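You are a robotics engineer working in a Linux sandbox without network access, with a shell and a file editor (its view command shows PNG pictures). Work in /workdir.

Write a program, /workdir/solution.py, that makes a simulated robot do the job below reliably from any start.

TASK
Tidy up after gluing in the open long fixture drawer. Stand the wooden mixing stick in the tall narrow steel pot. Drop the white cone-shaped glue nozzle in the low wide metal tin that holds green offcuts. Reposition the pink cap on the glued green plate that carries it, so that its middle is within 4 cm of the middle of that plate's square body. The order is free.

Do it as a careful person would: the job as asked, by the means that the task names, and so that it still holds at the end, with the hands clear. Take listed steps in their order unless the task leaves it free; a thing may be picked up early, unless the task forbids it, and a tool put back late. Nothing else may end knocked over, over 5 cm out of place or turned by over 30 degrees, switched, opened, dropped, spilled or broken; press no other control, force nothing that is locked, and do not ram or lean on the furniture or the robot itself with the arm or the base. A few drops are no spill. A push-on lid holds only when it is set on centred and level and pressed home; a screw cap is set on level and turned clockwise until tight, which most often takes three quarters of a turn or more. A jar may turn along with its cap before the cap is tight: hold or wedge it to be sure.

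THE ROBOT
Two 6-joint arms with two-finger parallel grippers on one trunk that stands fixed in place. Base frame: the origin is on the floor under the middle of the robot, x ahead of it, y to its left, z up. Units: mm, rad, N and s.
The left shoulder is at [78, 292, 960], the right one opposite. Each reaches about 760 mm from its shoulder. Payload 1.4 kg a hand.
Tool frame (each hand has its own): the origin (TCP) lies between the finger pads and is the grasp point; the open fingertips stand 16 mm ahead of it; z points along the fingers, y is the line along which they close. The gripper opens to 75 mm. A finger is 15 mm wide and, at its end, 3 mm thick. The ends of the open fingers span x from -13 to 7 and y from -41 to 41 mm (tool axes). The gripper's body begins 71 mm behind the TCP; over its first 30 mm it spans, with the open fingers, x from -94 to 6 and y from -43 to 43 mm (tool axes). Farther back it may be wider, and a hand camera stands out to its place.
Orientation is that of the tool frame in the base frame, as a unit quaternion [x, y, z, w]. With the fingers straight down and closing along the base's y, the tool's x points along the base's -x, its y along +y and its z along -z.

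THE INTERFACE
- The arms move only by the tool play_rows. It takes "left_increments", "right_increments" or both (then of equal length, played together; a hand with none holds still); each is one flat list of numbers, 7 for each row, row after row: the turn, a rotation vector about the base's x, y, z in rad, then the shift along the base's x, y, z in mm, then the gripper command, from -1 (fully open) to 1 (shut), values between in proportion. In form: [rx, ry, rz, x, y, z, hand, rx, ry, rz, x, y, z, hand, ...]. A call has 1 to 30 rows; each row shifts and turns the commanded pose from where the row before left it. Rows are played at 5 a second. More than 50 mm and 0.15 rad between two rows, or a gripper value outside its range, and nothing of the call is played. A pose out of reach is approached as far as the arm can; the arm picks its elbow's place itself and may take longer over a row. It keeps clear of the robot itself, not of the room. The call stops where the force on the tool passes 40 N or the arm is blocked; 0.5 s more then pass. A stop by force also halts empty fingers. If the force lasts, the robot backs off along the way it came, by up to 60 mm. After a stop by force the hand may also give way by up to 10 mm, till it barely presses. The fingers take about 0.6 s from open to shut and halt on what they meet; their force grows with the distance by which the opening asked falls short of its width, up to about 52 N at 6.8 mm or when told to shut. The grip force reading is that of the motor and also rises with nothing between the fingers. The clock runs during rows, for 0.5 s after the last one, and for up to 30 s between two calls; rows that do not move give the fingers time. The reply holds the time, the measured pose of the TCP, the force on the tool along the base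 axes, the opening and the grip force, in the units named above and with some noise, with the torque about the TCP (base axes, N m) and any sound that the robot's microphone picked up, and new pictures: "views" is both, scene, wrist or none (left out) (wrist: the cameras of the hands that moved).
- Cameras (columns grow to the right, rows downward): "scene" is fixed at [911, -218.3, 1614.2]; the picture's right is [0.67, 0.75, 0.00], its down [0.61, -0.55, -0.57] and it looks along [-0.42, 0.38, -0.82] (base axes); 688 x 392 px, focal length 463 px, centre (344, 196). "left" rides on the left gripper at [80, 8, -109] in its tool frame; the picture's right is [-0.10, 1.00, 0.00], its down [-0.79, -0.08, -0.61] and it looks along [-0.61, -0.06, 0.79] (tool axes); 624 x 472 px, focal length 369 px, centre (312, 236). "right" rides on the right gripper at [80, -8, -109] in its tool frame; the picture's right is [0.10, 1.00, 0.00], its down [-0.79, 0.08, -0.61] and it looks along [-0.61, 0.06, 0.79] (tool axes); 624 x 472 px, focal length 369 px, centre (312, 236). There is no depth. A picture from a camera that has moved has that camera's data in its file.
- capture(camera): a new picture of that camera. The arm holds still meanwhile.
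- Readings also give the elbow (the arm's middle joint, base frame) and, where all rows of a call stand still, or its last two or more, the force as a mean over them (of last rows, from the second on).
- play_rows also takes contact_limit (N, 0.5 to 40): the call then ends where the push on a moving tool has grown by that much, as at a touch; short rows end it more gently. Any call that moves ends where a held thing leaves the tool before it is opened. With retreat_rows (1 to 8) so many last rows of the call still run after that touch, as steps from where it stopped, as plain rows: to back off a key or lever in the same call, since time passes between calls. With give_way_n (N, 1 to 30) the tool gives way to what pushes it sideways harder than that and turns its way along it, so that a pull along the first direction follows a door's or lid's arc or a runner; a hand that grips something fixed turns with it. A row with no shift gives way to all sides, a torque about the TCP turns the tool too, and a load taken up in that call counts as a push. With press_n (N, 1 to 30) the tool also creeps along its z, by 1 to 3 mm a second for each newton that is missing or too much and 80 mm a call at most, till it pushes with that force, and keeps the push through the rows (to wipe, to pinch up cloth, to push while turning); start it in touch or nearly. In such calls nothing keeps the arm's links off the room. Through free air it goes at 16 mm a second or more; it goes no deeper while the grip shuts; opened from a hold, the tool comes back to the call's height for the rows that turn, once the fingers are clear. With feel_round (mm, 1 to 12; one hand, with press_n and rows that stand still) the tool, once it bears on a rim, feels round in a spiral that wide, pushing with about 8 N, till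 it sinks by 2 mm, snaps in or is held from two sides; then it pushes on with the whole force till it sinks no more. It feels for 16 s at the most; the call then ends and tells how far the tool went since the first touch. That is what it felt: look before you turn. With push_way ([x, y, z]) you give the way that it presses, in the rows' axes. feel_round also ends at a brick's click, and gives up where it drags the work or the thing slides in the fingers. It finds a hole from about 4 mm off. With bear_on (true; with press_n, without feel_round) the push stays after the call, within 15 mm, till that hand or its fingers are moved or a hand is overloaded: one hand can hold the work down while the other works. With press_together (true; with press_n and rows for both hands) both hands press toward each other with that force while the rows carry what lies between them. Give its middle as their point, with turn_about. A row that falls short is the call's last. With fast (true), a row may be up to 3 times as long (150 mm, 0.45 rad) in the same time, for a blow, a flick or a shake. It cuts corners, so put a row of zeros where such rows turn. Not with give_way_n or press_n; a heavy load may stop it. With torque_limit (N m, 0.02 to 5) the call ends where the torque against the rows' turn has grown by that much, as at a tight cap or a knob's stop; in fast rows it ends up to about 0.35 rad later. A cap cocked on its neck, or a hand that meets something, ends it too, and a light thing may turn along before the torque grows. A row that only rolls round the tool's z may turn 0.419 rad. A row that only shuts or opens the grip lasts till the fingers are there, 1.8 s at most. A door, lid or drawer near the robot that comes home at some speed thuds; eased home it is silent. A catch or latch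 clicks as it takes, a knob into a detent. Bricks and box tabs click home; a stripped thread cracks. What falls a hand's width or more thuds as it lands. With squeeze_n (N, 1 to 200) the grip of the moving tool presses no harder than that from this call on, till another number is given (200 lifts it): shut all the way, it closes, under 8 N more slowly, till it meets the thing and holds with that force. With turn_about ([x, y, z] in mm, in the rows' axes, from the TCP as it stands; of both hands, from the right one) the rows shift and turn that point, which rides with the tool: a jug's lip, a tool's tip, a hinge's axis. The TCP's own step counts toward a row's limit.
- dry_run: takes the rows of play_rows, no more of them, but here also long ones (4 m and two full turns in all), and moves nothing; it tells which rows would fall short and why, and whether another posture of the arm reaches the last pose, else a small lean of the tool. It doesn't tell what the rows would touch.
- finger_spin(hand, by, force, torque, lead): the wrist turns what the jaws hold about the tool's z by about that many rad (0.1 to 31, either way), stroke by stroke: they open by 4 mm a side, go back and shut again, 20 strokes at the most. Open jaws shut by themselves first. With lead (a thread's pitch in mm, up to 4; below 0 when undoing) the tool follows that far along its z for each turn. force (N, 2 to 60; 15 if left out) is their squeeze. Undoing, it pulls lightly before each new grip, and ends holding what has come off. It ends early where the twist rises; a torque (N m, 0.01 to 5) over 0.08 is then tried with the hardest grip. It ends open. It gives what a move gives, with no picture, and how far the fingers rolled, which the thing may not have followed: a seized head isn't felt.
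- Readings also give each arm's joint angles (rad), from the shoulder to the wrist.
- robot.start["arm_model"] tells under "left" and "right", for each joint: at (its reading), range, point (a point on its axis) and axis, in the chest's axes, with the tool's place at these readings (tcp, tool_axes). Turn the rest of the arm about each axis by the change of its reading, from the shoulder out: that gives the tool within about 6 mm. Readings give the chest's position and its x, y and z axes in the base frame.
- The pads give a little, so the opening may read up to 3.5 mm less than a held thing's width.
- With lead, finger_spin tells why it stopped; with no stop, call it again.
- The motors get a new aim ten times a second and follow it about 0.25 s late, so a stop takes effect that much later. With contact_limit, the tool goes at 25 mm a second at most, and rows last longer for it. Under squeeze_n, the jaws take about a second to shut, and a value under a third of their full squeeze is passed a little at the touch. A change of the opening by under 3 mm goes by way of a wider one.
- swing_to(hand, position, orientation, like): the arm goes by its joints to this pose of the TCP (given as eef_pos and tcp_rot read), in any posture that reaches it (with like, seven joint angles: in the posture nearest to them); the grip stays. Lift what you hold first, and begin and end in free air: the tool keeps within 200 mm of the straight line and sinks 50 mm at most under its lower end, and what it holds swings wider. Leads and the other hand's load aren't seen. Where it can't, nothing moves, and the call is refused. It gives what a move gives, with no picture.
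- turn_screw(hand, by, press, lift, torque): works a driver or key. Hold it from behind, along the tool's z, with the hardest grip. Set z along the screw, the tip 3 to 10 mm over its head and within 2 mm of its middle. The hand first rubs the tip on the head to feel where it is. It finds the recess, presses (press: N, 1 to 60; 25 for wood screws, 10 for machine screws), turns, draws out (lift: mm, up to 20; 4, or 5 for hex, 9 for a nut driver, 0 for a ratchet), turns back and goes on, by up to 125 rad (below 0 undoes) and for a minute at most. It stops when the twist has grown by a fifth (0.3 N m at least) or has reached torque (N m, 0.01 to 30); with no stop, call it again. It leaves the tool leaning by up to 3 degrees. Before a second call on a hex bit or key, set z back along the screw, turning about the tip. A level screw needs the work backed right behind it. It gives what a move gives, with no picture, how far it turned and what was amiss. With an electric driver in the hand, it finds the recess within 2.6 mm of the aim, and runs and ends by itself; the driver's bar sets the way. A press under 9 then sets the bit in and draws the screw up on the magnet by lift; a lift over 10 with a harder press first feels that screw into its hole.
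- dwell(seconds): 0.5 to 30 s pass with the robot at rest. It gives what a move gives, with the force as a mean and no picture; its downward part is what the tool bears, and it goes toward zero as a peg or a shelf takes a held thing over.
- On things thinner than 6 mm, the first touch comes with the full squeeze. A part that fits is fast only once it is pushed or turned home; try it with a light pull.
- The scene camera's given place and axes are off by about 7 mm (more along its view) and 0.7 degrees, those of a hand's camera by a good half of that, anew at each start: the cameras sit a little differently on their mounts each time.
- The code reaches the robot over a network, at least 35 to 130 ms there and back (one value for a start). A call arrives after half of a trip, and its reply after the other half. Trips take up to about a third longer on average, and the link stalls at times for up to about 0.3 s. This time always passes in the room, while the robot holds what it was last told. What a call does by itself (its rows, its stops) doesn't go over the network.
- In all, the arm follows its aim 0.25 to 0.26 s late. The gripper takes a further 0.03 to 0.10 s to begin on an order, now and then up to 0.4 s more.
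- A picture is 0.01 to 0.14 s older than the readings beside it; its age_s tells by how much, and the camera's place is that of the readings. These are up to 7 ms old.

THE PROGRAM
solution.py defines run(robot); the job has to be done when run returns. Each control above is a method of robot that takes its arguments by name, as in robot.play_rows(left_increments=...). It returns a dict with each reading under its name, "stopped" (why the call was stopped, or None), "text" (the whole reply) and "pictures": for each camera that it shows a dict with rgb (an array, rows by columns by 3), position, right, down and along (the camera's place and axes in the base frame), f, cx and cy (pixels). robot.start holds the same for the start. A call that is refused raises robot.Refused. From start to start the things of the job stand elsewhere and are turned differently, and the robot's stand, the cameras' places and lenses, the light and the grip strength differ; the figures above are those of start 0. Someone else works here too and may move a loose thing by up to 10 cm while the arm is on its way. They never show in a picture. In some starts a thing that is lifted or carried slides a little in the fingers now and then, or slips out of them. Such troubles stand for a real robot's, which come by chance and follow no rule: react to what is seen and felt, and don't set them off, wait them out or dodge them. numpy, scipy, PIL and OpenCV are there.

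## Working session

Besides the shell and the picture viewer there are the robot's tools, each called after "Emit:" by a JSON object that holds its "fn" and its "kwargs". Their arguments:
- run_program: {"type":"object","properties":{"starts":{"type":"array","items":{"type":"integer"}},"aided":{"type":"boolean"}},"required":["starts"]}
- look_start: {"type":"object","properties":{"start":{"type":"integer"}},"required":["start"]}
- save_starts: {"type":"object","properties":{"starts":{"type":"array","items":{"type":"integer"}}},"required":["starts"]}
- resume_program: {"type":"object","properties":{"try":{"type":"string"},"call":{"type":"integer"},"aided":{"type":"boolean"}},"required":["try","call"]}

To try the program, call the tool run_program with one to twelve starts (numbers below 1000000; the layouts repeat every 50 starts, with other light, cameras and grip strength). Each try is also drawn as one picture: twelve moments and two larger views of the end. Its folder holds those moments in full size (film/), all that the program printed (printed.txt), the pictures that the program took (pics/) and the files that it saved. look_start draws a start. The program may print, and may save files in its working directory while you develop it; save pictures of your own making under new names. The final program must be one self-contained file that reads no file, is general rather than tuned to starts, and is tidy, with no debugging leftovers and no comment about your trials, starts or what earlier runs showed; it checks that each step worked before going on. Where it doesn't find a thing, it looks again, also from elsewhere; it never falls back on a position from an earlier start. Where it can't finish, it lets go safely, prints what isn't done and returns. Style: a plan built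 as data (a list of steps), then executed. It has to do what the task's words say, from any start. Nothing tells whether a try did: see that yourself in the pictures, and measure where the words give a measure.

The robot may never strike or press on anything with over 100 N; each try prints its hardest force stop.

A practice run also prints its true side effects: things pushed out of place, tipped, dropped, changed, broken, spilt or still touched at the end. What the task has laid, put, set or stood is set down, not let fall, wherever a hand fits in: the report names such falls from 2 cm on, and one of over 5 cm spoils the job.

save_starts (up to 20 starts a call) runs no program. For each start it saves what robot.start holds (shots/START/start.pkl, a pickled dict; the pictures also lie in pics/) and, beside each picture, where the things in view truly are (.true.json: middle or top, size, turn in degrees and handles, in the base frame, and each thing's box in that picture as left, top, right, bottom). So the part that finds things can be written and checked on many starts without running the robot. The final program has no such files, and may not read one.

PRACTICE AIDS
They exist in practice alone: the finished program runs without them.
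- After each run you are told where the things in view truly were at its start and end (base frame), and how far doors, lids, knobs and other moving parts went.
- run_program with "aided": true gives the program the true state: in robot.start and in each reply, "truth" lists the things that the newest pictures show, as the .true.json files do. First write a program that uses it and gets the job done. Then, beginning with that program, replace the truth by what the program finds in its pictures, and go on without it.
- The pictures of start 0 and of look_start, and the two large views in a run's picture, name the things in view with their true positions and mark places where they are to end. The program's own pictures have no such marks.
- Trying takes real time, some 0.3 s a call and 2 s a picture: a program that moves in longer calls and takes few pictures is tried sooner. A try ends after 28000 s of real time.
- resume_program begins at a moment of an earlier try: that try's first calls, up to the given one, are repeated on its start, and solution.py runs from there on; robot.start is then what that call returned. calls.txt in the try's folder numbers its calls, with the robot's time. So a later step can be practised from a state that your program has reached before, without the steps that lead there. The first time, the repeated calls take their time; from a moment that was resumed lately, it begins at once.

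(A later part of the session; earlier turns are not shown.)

View /workdir/dev/a.png

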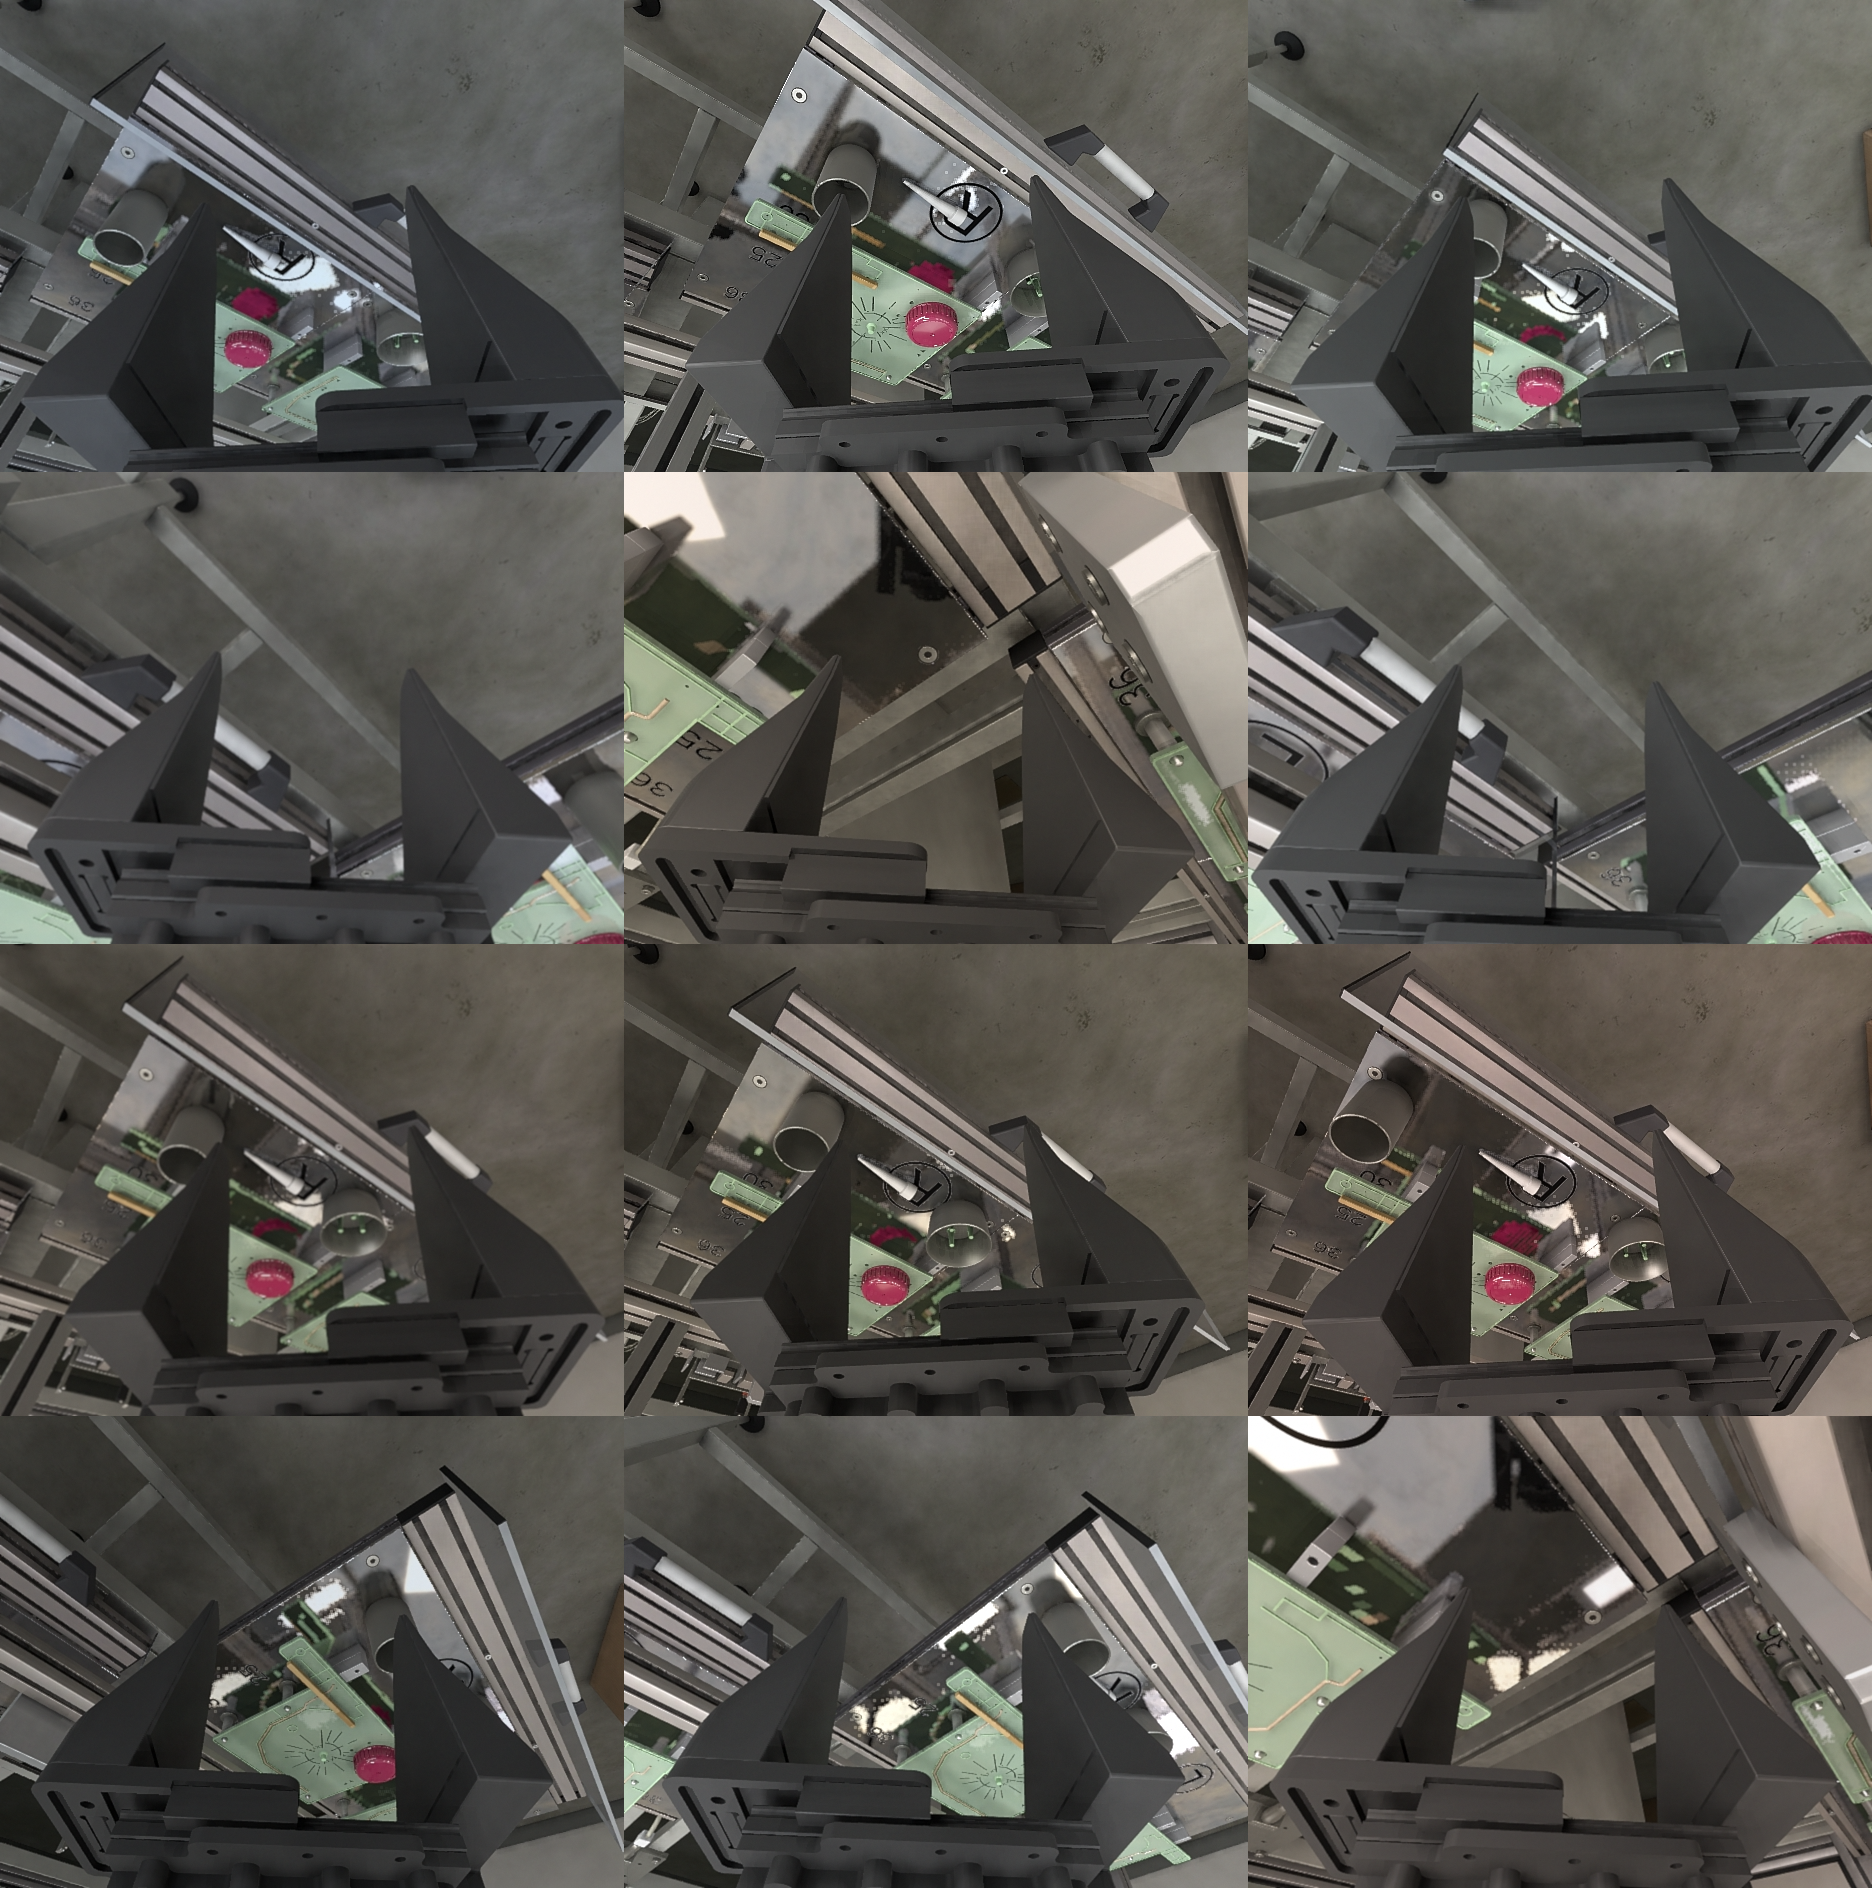

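View /workdir/dev/m1.png

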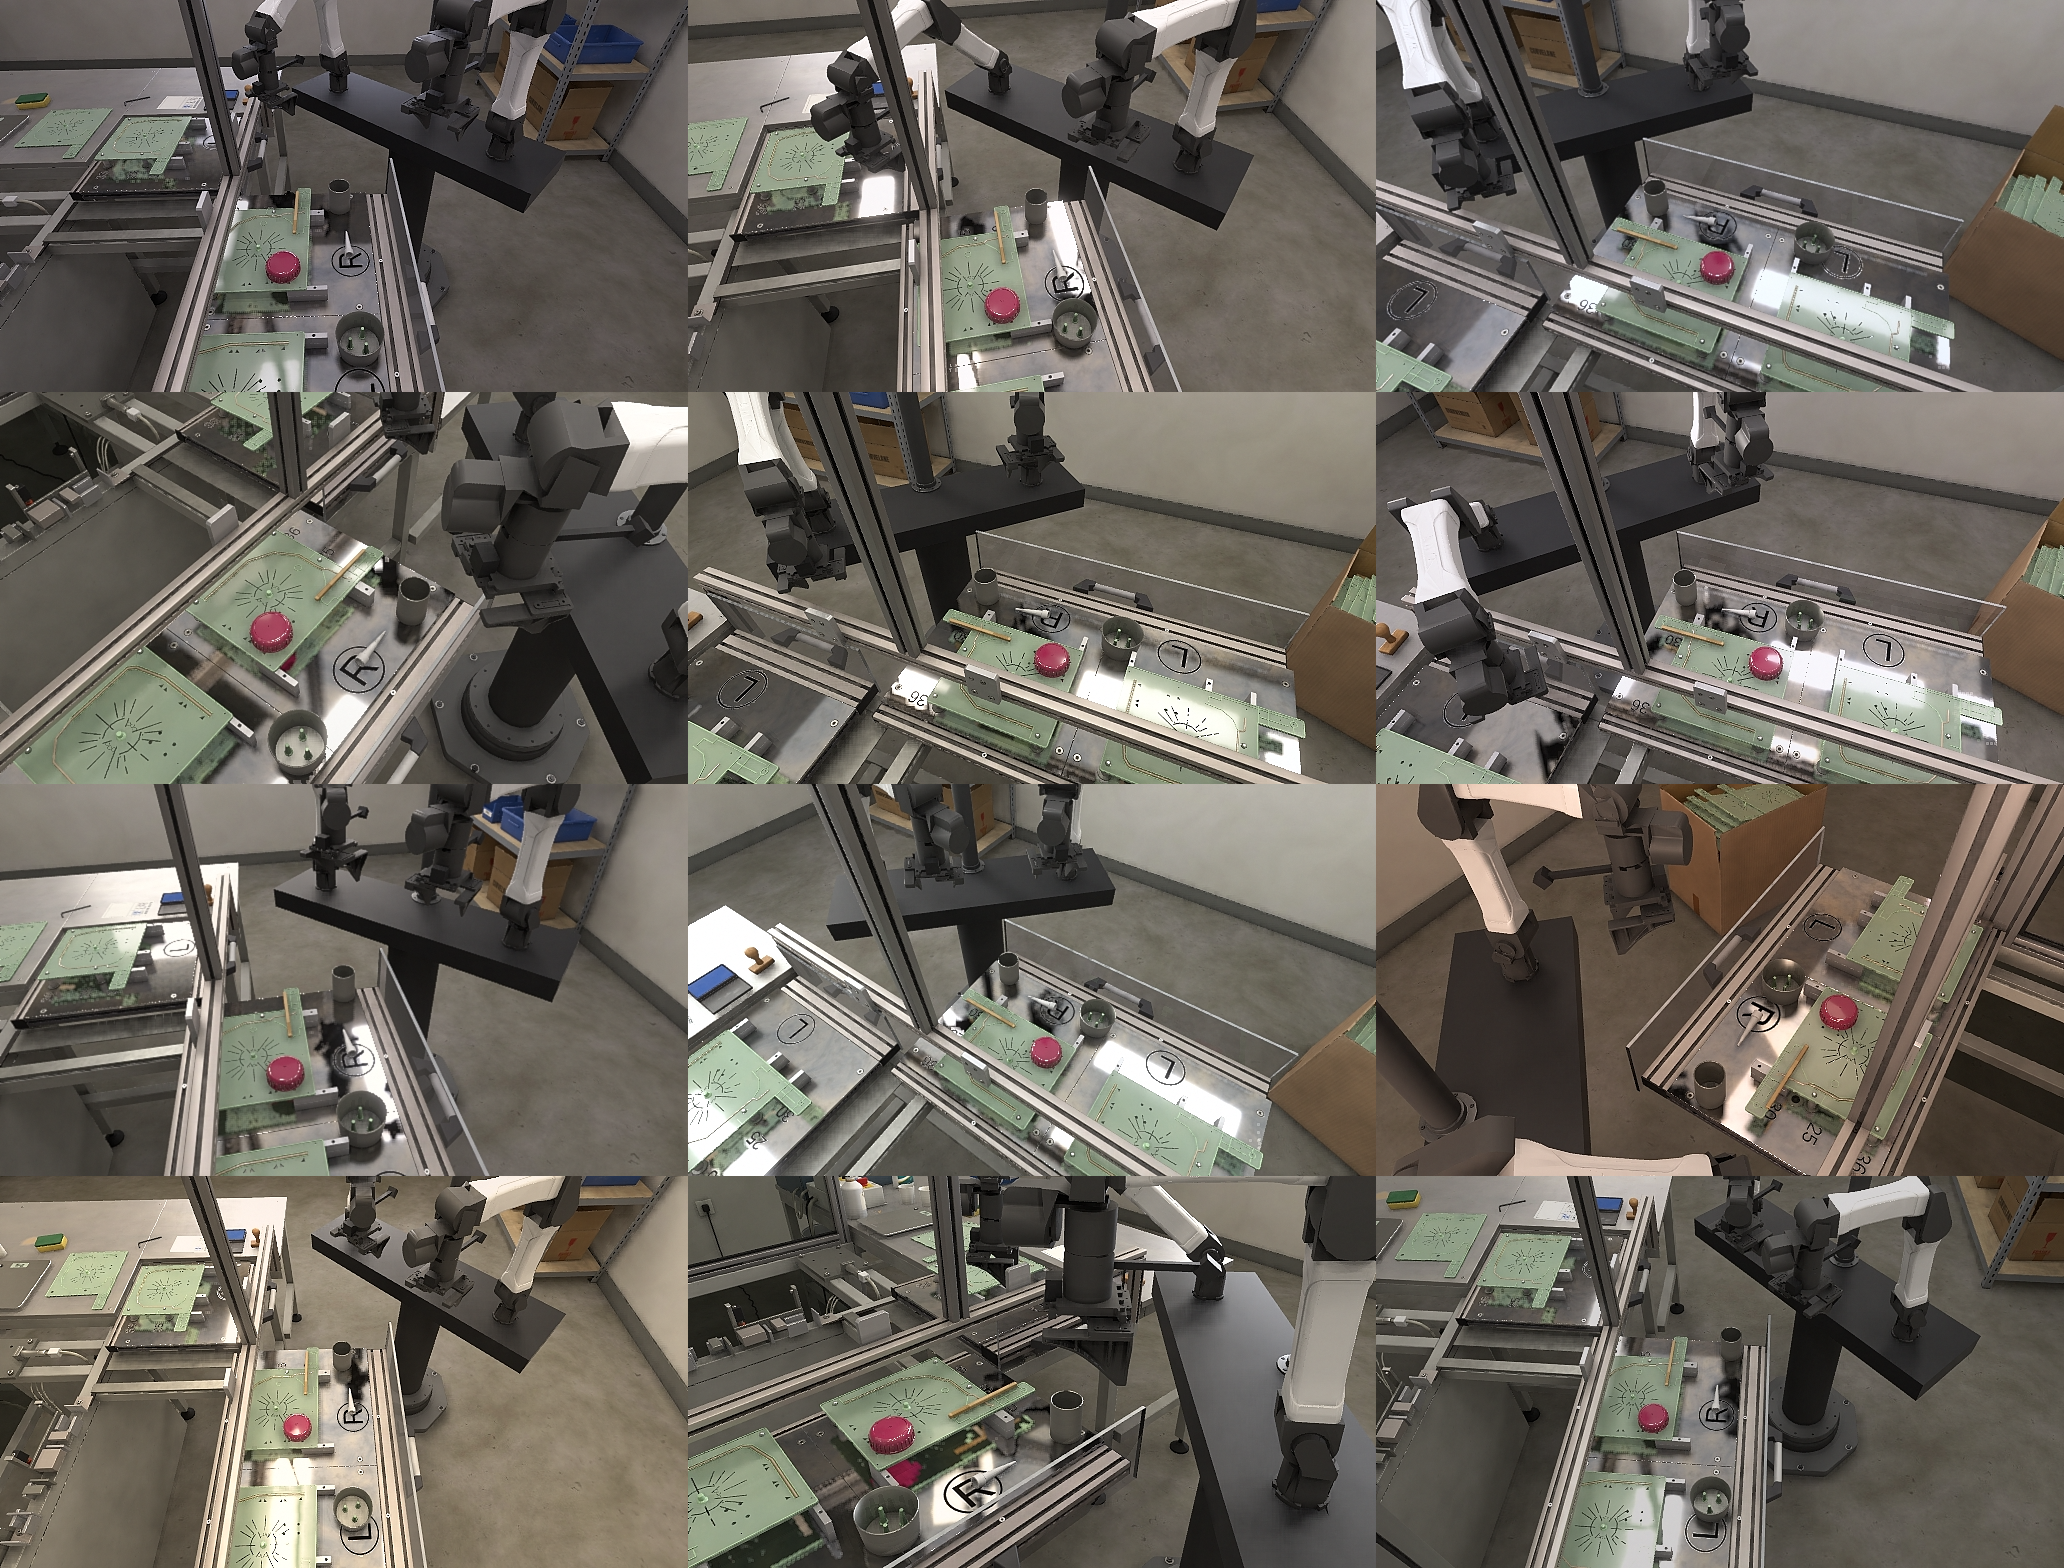

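```bash
cd /workdir; cat > dev/common.py <<'E'
import json,pickle,glob,numpy as np,cv2
from PIL import Image
from scipy.spatial.transform import Rotation as Rot
def truth(s):
    T={}
    for c in ['scene','left','right']:
        for t in json.load(open(f'/workdir/shots/{s}/pics/000_{c}.true.json'))['things']:
            T.setdefault(t['name'],t)
    return T
def start(s): return pickle.load(open(f'/workdir/shots/{s}/start.pkl','rb'))
RW=Rot.from_euler('z',-45,degrees=True).as_matrix()
def origin(s):
    c=np.array(truth(s)['pink cap']['centre'][:2])
    d=RW[:2,:2].T@(c-[653,96.7]); d=np.round(d/50)*50
    return np.r_[np.array([646,4.7])+RW[:2,:2]@d,0]
def camW(s,c='scene'):
    p=start(s)['pictures'][c]
    R=np.array([p['right'],p['down'],p['along']]).T
    return dict(R=RW.T@R,t=RW.T@(np.array(p['position'])-origin(s)),f=p['f'],c=np.array([p['cx'],p['cy']]),rgb=p['rgb'])
def proj(C,P):
    q=(np.asarray(P,float)-C['t'])@C['R']; return q[...,:2]/q[...,2:]*C['f']+C['c']
def ray(C,uv):
    uv=np.asarray(uv,float); d=np.concatenate([(uv-C['c'])/C['f'],np.ones(uv.shape[:-1]+(1,))],-1)@C['R'].T; return d/np.linalg.norm(d,axis=-1,keepdims=True)
def tri(obs):
    A=np.zeros((3,3));b=np.zeros(3)
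    for C,uv in obs:
        d=ray(C,uv);M=np.eye(3)-np.outer(d,d);A+=M;b+=M@C['t']
    P=np.linalg.solve(A,b); return P,[np.round(proj(C,P)-uv,1) for C,uv in obs]
def ortho(C,z,x0,x1,y0,y1,res=1.):
    X,Y=np.meshgrid(np.arange(x0,x1,res),np.arange(y0,y1,res),indexing='ij')
    uv=proj(C,np.stack([X,Y,np.full_like(X,z)],-1)).astype(np.float32)
    return cv2.remap(C['rgb'],uv[...,0]-.5,uv[...,1]-.5,cv2.INTER_CUBIC)
E
cat > dev/t1.py <<'E'
import sys; sys.path.insert(0,'/workdir/dev')
from common import *
for s in range(40):
    T=truth(s);o=origin(s)
    w=lambda p:np.round(RW.T@(np.array(p)-o))
    print(s,'base',w([60,300,0])[:2],'pot',w(T['stick pot']['centre'])[:2],'tin',w(T['scrap tin']['centre'])[:2],'cam',np.round(camW(s)['t']),'R',w(start(s)['right_eef_pos']),'L',w(start(s)['left_eef_pos']))
for n,t in T.items(): print(n,w(t['centre']),t.get('size'))
for n,t in truth(2).items(): print(n,np.round(RW.T@(np.array(t['centre'])-origin(2))),t.get('size'))
E
python3 dev/t1.py
```

```text
0 base [-623. -206.] pot [-176. -147.] tin [-210.  178.] cam [ 345.   30. 1614.] R [-214. -331. 1026.] L [-395. -131. 1026.]
1 base [-673. -256.] pot [-158. -164.] tin [-223.  248.] cam [ 104. -678. 1564.] R [ -73. -504.  885.] L [-448. -122. 1025.]
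2 base [-573. -206.] pot [-179. -131.] tin [-191.  156.] cam [ 161.  369. 1627.] R [ 161. -321.  887.] L [-320. -136. 1026.]
3 base [-673. -206.] pot [-226. -153.] tin [-221.  202.] cam [  -8.  476. 1546.] R [ -74. -455.  884.] L [-405. -206. 1026.]
4 base [-623. -206.] pot [-196. -135.] tin [-210.  100.] cam [  24.  379. 1602.] R [-207. -340. 1026.] L [-400. -131. 1025.]
5 base [-623. -256.] pot [-224. -142.] tin [-195.   98.] cam [-103.  589. 1395.] R [-215. -376. 1025.] L [-406. -118. 1026.]
6 base [-573. -256.] pot [-193. -190.] tin [-210.  190.] cam [-615.  820. 1580.] R [ 162. -370.  891.] L [-391. -115. 1026.]
7 base [-623. -256.] pot [-232. -137.] tin [-205.   94.] cam [ 104. -672. 1628.] R [ -23. -504.  885.] L [-397. -120. 1027.]
8 base [-673. -206.] pot [-202. -127.] tin [-196.  103.] cam [  13.  532. 1460.] R [-251. -356. 1026.] L [-410. -204. 1026.]
9 base [-673. -206.] pot [-209. -184.] tin [-199.  224.] cam [ 240.  370. 1626.] R [-252. -353. 1026.] L [-396. -143. 1026.]
10 base [-623. -206.] pot [-171. -155.] tin [-196.  165.] cam [ 217.  205. 1633.] R [ -24. -456.  885.] L [-397. -132. 1026.]
11 base [-573. -206.] pot [-211. -167.] tin [-211.  244.] cam [ 372.  237. 1635.] R [ 158. -318.  887.] L [-390.  -65. 1026.]
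12 base [-623. -256.] pot [-186. -168.] tin [-212.  226.] cam [-175.  606. 1460.] R [ -25. -504.  884.] L [-416. -120. 1025.]
13 base [-573. -206.] pot [-181. -189.] tin [-198.  125.] cam [ -38.  465. 1580.] R [ 159. -317.  892.] L [-331. -135. 1027.]
14 base [-623. -206.] pot [-205. -148.] tin [-214.  246.] cam [ 391.  240. 1547.] R [ -25. -455.  885.] L [-406.  -67. 1026.]
15 base [-623. -206.] pot [-215. -138.] tin [-216.  186.] cam [-445.  379. 1554.] R [ -26. -454.  884.] L [-402.  -68. 1026.]
16 base [-623. -206.] pot [-212. -157.] tin [-187.  187.] cam [ 402.  217. 1499.] R [ -28. -458.  884.] L [-398. -130. 1026.]
17 base [-573. -256.] pot [-210. -176.] tin [-212.  124.] cam [ 393.  126. 1612.] R [ 162. -371.  886.] L [-350. -120. 1026.]
18 base [-673. -206.] pot [-225. -201.] tin [-186.  180.] cam [ -67.  615. 1449.] R [-251. -354. 1026.] L [-439. -135. 1026.]
19 base [-623. -206.] pot [-229. -157.] tin [-224.  120.] cam [ 296.  259. 1568.] R [-206. -343. 1027.] L [-399. -131. 1026.]
20 base [-623. -206.] pot [-188. -191.] tin [-196.   97.] cam [  93. -576. 1655.] R [ -25. -456.  884.] L [-401. -130. 1025.]
21 base [-673. -256.] pot [-181. -168.] tin [-194.  271.] cam [-163.  496. 1646.] R [-267. -377. 1026.] L [-440. -181. 1026.]
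22 base [-573. -256.] pot [-203. -189.] tin [-195.  152.] cam [-706.  328. 1373.] R [ 161. -371.  887.] L [-363. -117. 1026.]
23 base [-673. -206.] pot [-228. -189.] tin [-214.  255.] cam [-272.  769. 1889.] R [-265. -328. 1026.] L [-419. -137. 1027.]
24 base [-623. -256.] pot [-219. -167.] tin [-188.  157.] cam [ 129. -639. 1589.] R [ -26. -504.  885.] L [-376. -184. 1026.]
25 base [-673. -206.] pot [-179. -154.] tin [-191.  161.] cam [-161.  438. 1589.] R [   5. -581. 1024.] L [-411. -139. 1026.]
26 base [-623. -256.] pot [-210. -197.] tin [-195.  141.] cam [  26. -709. 1587.] R [ -24. -506.  884.] L [-396. -182. 1026.]
27 base [-673. -206.] pot [-180. -172.] tin [-209.  287.] cam [-339.  567. 1593.] R [-262. -335. 1026.] L [-423. -135. 1026.]
28 base [-573. -206.] pot [-175. -164.] tin [-201.  178.] cam [ 380.  436. 1460.] R [ 159. -319.  886.] L [-340. -132. 1026.]
29 base [-673. -206.] pot [-161. -153.] tin [-213.  167.] cam [  82.  466. 1520.] R [-252. -352. 1026.] L [-427. -136. 1026.]
30 base [-623. -256.] pot [-202. -167.] tin [-218.  113.] cam [-396.  476. 1457.] R [ -25. -506.  884.] L [-375. -184. 1026.]
31 base [-573. -206.] pot [-196. -165.] tin [-214.   93.] cam [-552.  359. 1471.] R [ 160. -318.  891.] L [-330. -136. 1026.]
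32 base [-673. -206.] pot [-185. -156.] tin [-184.   80.] cam [-286.  379. 1620.] R [-266. -328. 1026.] L [-417. -137. 1026.]
33 base [-623. -206.] pot [-226. -141.] tin [-208.  118.] cam [ 282.  267. 1580.] R [-216. -331. 1026.] L [-393. -131. 1026.]
34 base [-673. -206.] pot [-204. -165.] tin [-188.   83.] cam [-203.  361. 1636.] R [-252. -353. 1026.] L [-394. -204. 1022.]
35 base [-623. -206.] pot [-167. -137.] tin [-202.  101.] cam [-113.  585. 1383.] R [ -23. -455.  884.] L [-397.  -69. 1026.]
36 base [-623. -256.] pot [-208. -136.] tin [-197.  239.] cam [-570.  297. 1605.] R [ -24. -504.  885.] L [-378. -186. 1027.]
37 base [-573. -206.] pot [-186. -178.] tin [-194.  243.] cam [-422.  533. 1538.] R [ 160. -319.  888.] L [-344. -131. 1026.]
38 base [-673. -206.] pot [-180. -134.] tin [-204.  181.] cam [ 373.   56. 1576.] R [-256. -340. 1026.] L [-403. -205. 1026.]
39 base [-623. -256.] pot [-226. -144.] tin [-193.  138.] cam [ 418.  237. 1468.] R [ -26. -504.  884.] L [-364. -188. 1027.]
mixing stick [ -77. -106.  808.] [8.0, 8.0, 150.0]
stick pot [-226. -144.  797.] [56.0, 56.0, 75.0]
glue nozzle [-202.  -32.  767.] [21.0, 21.0, 85.0]
scrap tin [-193.  138.  785.] [90.0, 88.0, 50.0]
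pink cap [-60.  70. 815.] [73.0, 72.0, 26.0]
glued right-hand green plate [ -0. -38. 805.] [223.0, 323.0, 15.0]
rubber stamp [ 137. -775.  799.] [62.0, 32.0, 78.0]
short fixture drawer [ 292. -469.  750.] None
ink pad [ 252. -795.  768.] [110.0, 144.0, 16.0]
sprue offcut [-207.  128.  779.] [14.0, 14.0, 30.0]
mixing stick [ -77. -105.  808.] [8.0, 8.0, 150.0]
stick pot [-179. -131.  797.] [56.0, 56.0, 75.0]
glue nozzle [-202.  -32.  767.] [21.0, 21.0, 85.0]
scrap tin [-191.  156.  785.] [90.0, 88.0, 50.0]
pink cap [-60.  70. 815.] [73.0, 72.0, 26.0]
glued right-hand green plate [ -0. -39. 805.] [223.0, 323.0, 15.0]
short fixture drawer [ 292. -469.  750.] None
glued left-hand green plate [ 420. -444.  805.] [223.0, 323.0, 15.0]
sprue offcut [-187.  140.  779.] [14.0, 14.0, 30.0]
long fixture drawer [-133.  156.  752.] None
```

```bash
cd /workdir; cat >> dev/common.py <<'E'
def zoom(rgb,box=None,k=3,step=20):
    h,w=rgb.shape[:2]; x0,y0,x1,y1=box or (0,0,w,h)
    im=cv2.resize(np.ascontiguousarray(rgb[y0:y1,x0:x1]),None,fx=k,fy=k,interpolation=cv2.INTER_CUBIC)
    if step:
        for x in range(-(-x0//step)*step,x1,step):
            cv2.line(im,((x-x0)*k,0),((x-x0)*k,8),(255,255,0),1); cv2.putText(im,str(x),((x-x0)*k-10,20),0,.35,(255,255,0),1)
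            for y in range(-(-y0//step)*step,y1,step): cv2.circle(im,((x-x0)*k,(y-y0)*k),1,(0,255,255),-1)
        for y in range(-(-y0//step)*step,y1,step):
            cv2.line(im,(0,(y-y0)*k),(8,(y-y0)*k),(255,255,0),1); cv2.putText(im,str(y),(10,(y-y0)*k+4),0,.35,(255,255,0),1)
    return im
def save(im,n='a'): Image.fromarray(np.ascontiguousarray(im)).save(f'/workdir/dev/{n}.png')
def grid(ims,cols):
    h=max(i.shape[0] for i in ims);w=max(i.shape[1] for i in ims);rows=-(-len(ims)//cols)
    G=np.zeros((rows*h,cols*w,3),np.uint8)
    for k,i in enumerate(ims):
        if i.ndim==2: i=np.dstack([i]*3)
        G[k//cols*h:k//cols*h+i.shape[0],k%cols*w:k%cols*w+i.shape[1]]=i
    return G
E
cat > dev/t2.py <<'E'
import sys; sys.path.insert(0,'/workdir/dev')
from common import *
BOX=[((-312,-250,730),(-306,560,885)),  # front panel
((-306,-245,730),(-262,555,775)),
((-262,-245,750),(190,555,760)),
((-111,-122,798),(111,122,804)),((-111,-200,798),(-72,-122,804)),
((100,-250,890),(145,600,935)),((100,-250,935),(145,-205,1500))]
def draw(C,im,k,boxes,col=(255,0,0)):
    for lo,hi in boxes:
        P=np.array([[[lo,hi][i>>a&1][a] for a in range(3)] for i in range(8)],float)
        for i in range(8):
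            for a in range(3):
                if not i>>a&1:
                    L=np.linspace(P[i],P[i|1<<a],30); ok=((L-C['t'])@C['R'][:,2])>30
                    if ok.sum()>1: cv2.polylines(im,[np.round(proj(C,L[ok])*k).astype(np.int32)],False,col,1,cv2.LINE_AA)
if __name__=='__main__':
  ims=[]
  for s in [1,22,6,9]:
    C=camW(s); im=zoom(C['rgb'],k=2,step=40); ims.append(im)
  save(grid(ims[:2],1)); save(grid(ims[2:],1),'b')
E
python3 dev/t2.py
```

```text
(no output)
```

View /workdir/dev/a.png

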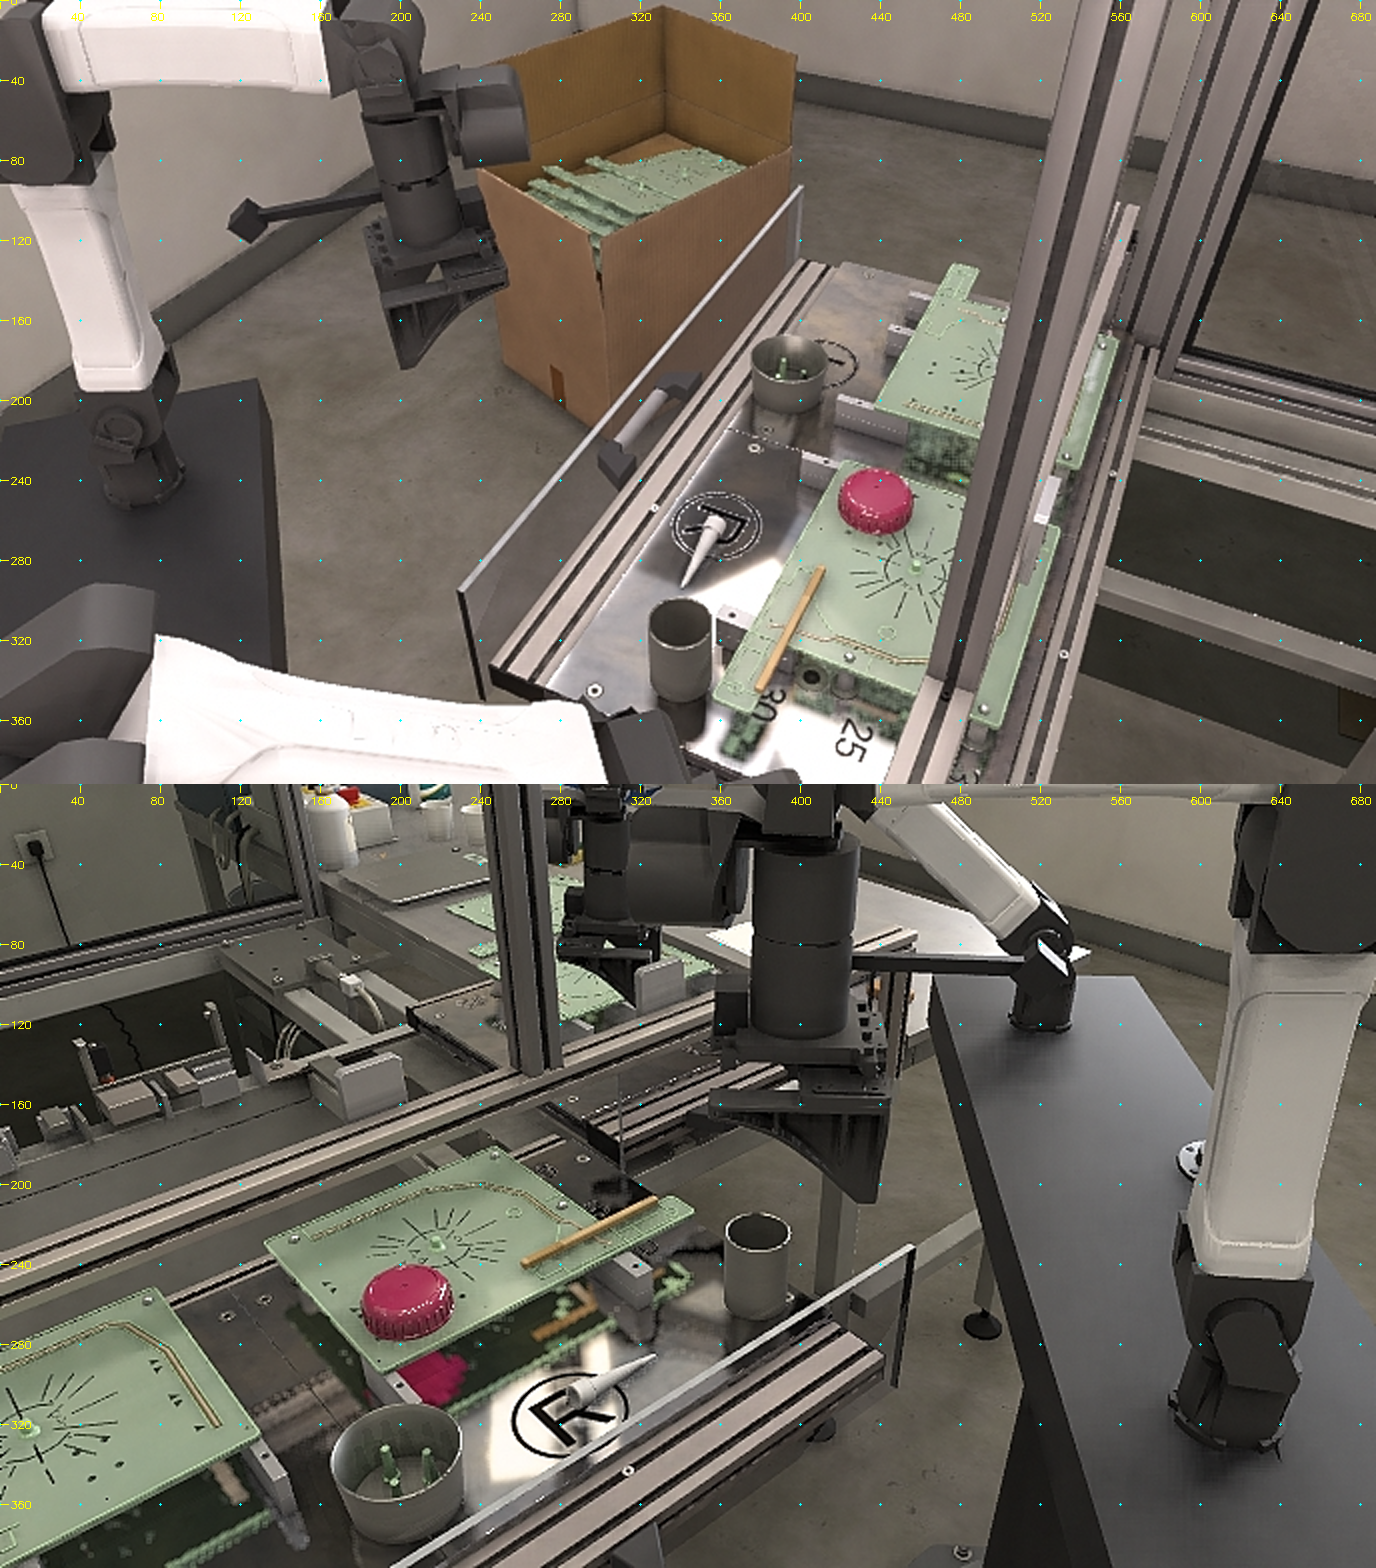

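View /workdir/dev/b.png

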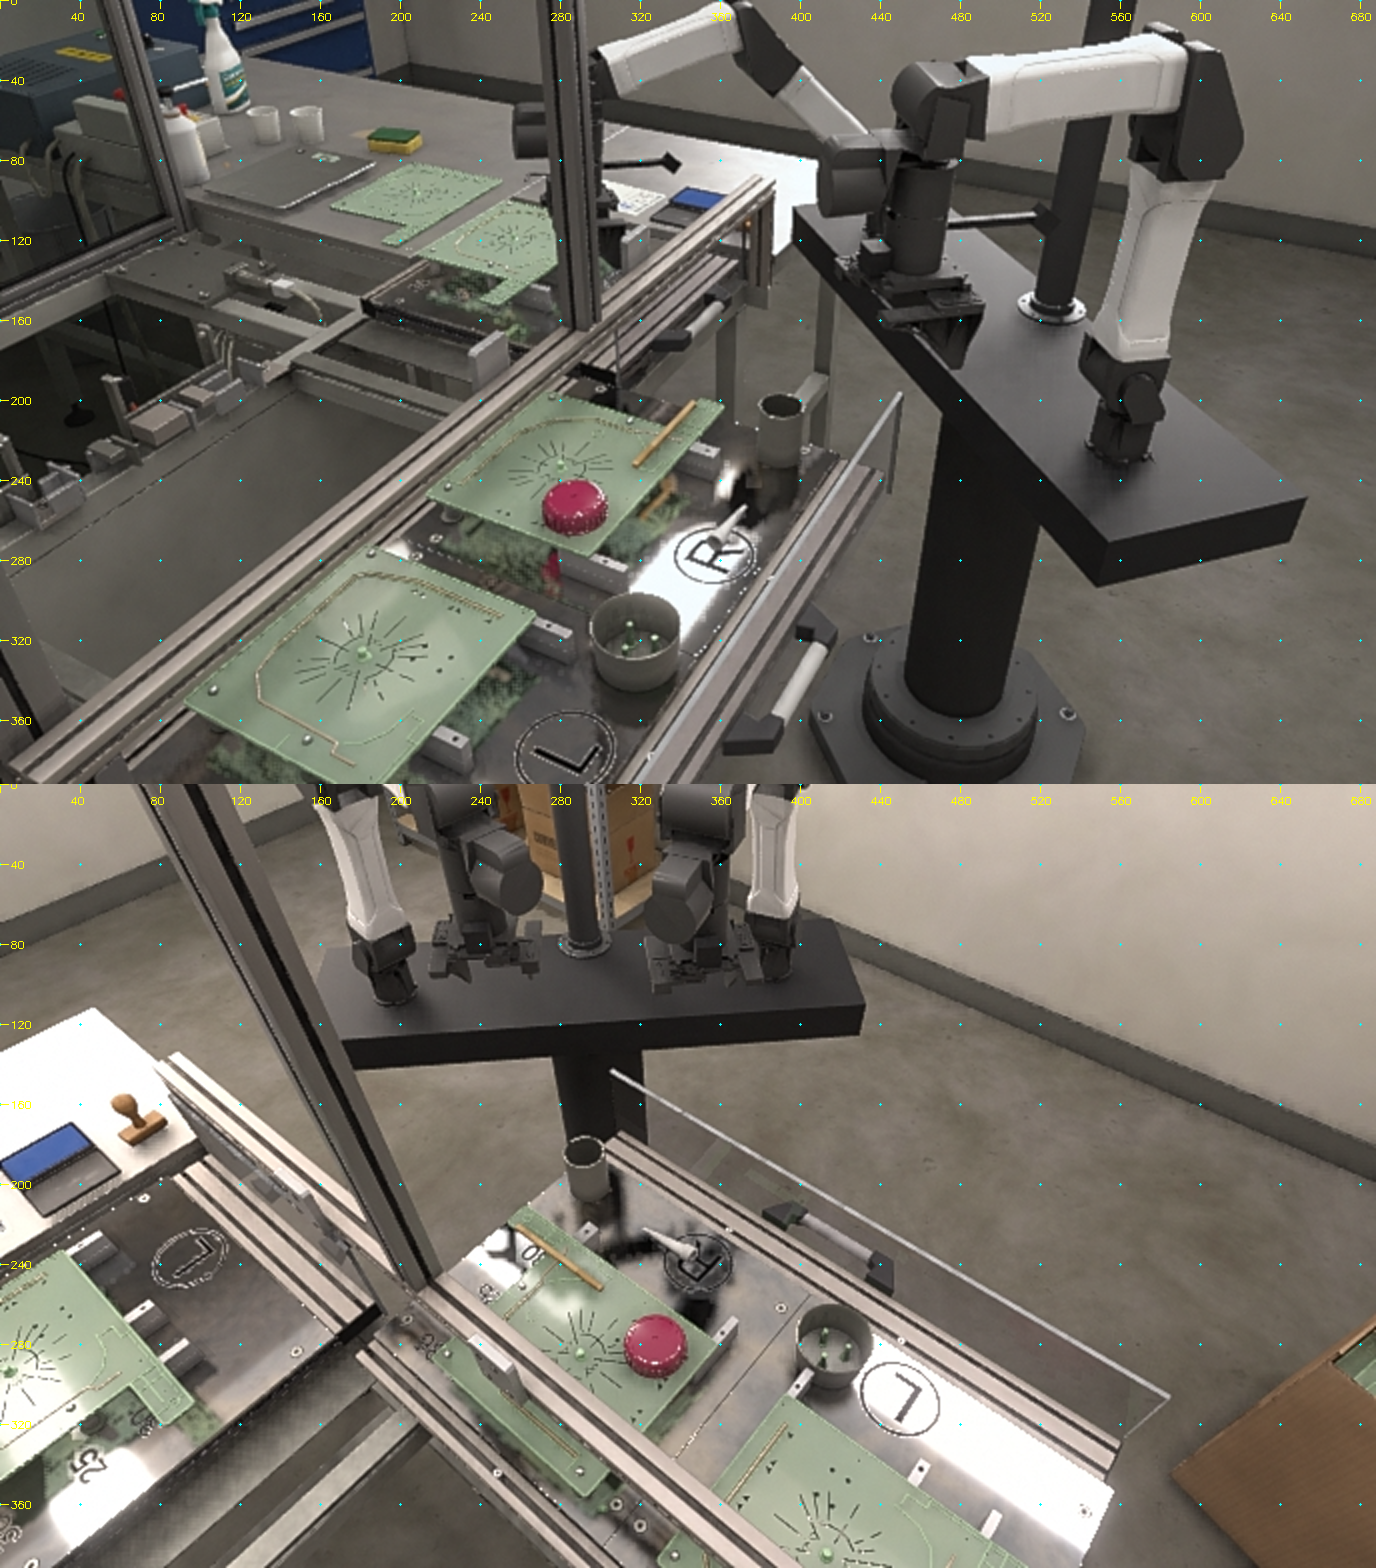

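```bash
cd /workdir; cat > dev/t3.py <<'E'
import sys; sys.path.insert(0,'/workdir/dev')
from common import *
from scipy.optimize import least_squares
O={1:dict(pot=(680,620),tin=(789,356),cap=(876,490),s1=(820,568),s2=(762,688),nub=(917,564),p0=(460,591),p1=(802,186),cA=(841,461),cC=(1001,727),cB=(1060,527)),
22:dict(pot=(758,447),tin=(396,666),cap=(406,508),s1=(524,480),s2=(655,414),nub=(436,458),p0=(910,462),cA=(378,588),cB=(263,458),cC=(497,363),post=(531,291)),
6:dict(pot=(780,405),tin=(635,627),cap=(574,500),s1=(636,464),s2=(694,401),nub=(560,463),p0=(900,394),cA=(589,555),cB=(426,497),cC=(575,390),post=(583,330)),
9:dict(pot=(585,369),tin=(834,554),cap=(657,557),s1=(600,502),s2=(516,442),nub=(580,567),p0=(613,287),p1=(1169,613),post=(432,495))}
CC={}
for s,o in O.items():
    C=camW(s);T=truth(s);w=lambda p:RW.T@(np.array(p)-origin(s))
    K=dict(pot=w(T['stick pot']['centre'])+[0,0,38],tin=w(T['scrap tin']['centre'])+[0,0,25],cap=w(T['pink cap']['centre'])+[0,0,13],s1=np.array([-77,-30.5,810]),s2=np.array([-77,-180.5,810]))
    def mk(x): return dict(C,R=Rot.from_rotvec(x[:3]).as_matrix()@C['R'],t=C['t']+x[3:])
    def res(x): return np.r_[np.concatenate([(proj(mk(x),K[k])-np.array(o[k])/2)/.6 for k in K]),x[:3]/.008,x[3:]/5]
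    r=least_squares(res,np.zeros(6)); CC[s]=mk(r.x); print(s,np.round(np.degrees(r.x[:3]),2),r.x[3:].round(1),r.fun[:10].round(1))
for k in ['nub','p0','p1','cA','cB','cC','post']:
    P,e=tri([(CC[s],np.array(o[k])/2) for s,o in O.items() if k in o]); print(k,P.round(1),e)
from t2 import draw
BOX=[((-322,-245,725),(-316,560,885)),((-316,-240,730),(-266,555,775)),((-266,-240,750),(160,555,760)),
((-111,-122,798),(111,122,804)),((-111,-200,798),(-72,-122,804)),
((95,-760,885),(140,600,930)),((95,-190,930),(140,-145,1500))]
ims=[]
for s in O:
    im=zoom(CC[s]['rgb'],k=2,step=0); draw(CC[s],im,2,BOX); ims.append(im)
save(grid(ims[:2],1)); save(grid(ims[2:],1),'b')
pickle.dump(CC,open('dev/CC.pkl','wb'))
E
python3 dev/t3.py
```

```text
1 [-0.13 -0.32 -0.29] [-1.7 -6.6  3.5] [ 0.1  1.1 -0.3  1.3  1.  -1.3  2.2 -2.  -2.8  0.9]
22 [ 0.4  -0.51 -0.66] [-15.    8.3   6.7] [ 0.6  0.8  0.8  1.9 -1.6 -2.9 -1.4  0.4  1.7 -0.3]
6 [ 0.3  -0.51 -0.16] [ 0.8 -1.3  3.1] [ 1.2  0.5  0.7 -0.1 -0.3 -2.1 -1.7  1.3  0.   0.5]
9 [-0.09 -0.06  0.22] [ 0.7 -4.7 -1.3] [-0.7 -0.4  0.4 -0.  -2.1 -2.   1.4  2.5  0.8 -0.1]
nub [3.000e-01 8.300e+00 8.119e+02] [array([-0.4, -0.1]), array([-0. , -0.8]), array([0.2, 0.3]), array([-0. ,  0.4])]
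p0 [-326.  -236.9  865.5] [array([ 0.7, -1. ]), array([ 1.7, -0. ]), array([ 0.2, -0.2]), array([-0.3,  0.8])]
p1 [-325.7  535.5  866.6] [array([-0.5, -0.5]), array([-0.6,  0.7])]
cA [-110.2  120.1  804.2] [array([ 1.2, -0.8]), array([2.1, 0.2]), array([-0.1,  0.4])]
cB [109.8 121.7 804.4] [array([-0.4,  0.2]), array([-0.3,  0.7]), array([-0.3, -0.7])]
cC [  97.8 -129.2  806.6] [array([-9.3, -1.2]), array([ 5.1, -0.2]), array([-8.8, -0.7])]
post [  63.4 -144.5  895.7] [array([0.1, 0.3]), array([-0.7,  0.3]), array([-0.2, -0.9])]
```

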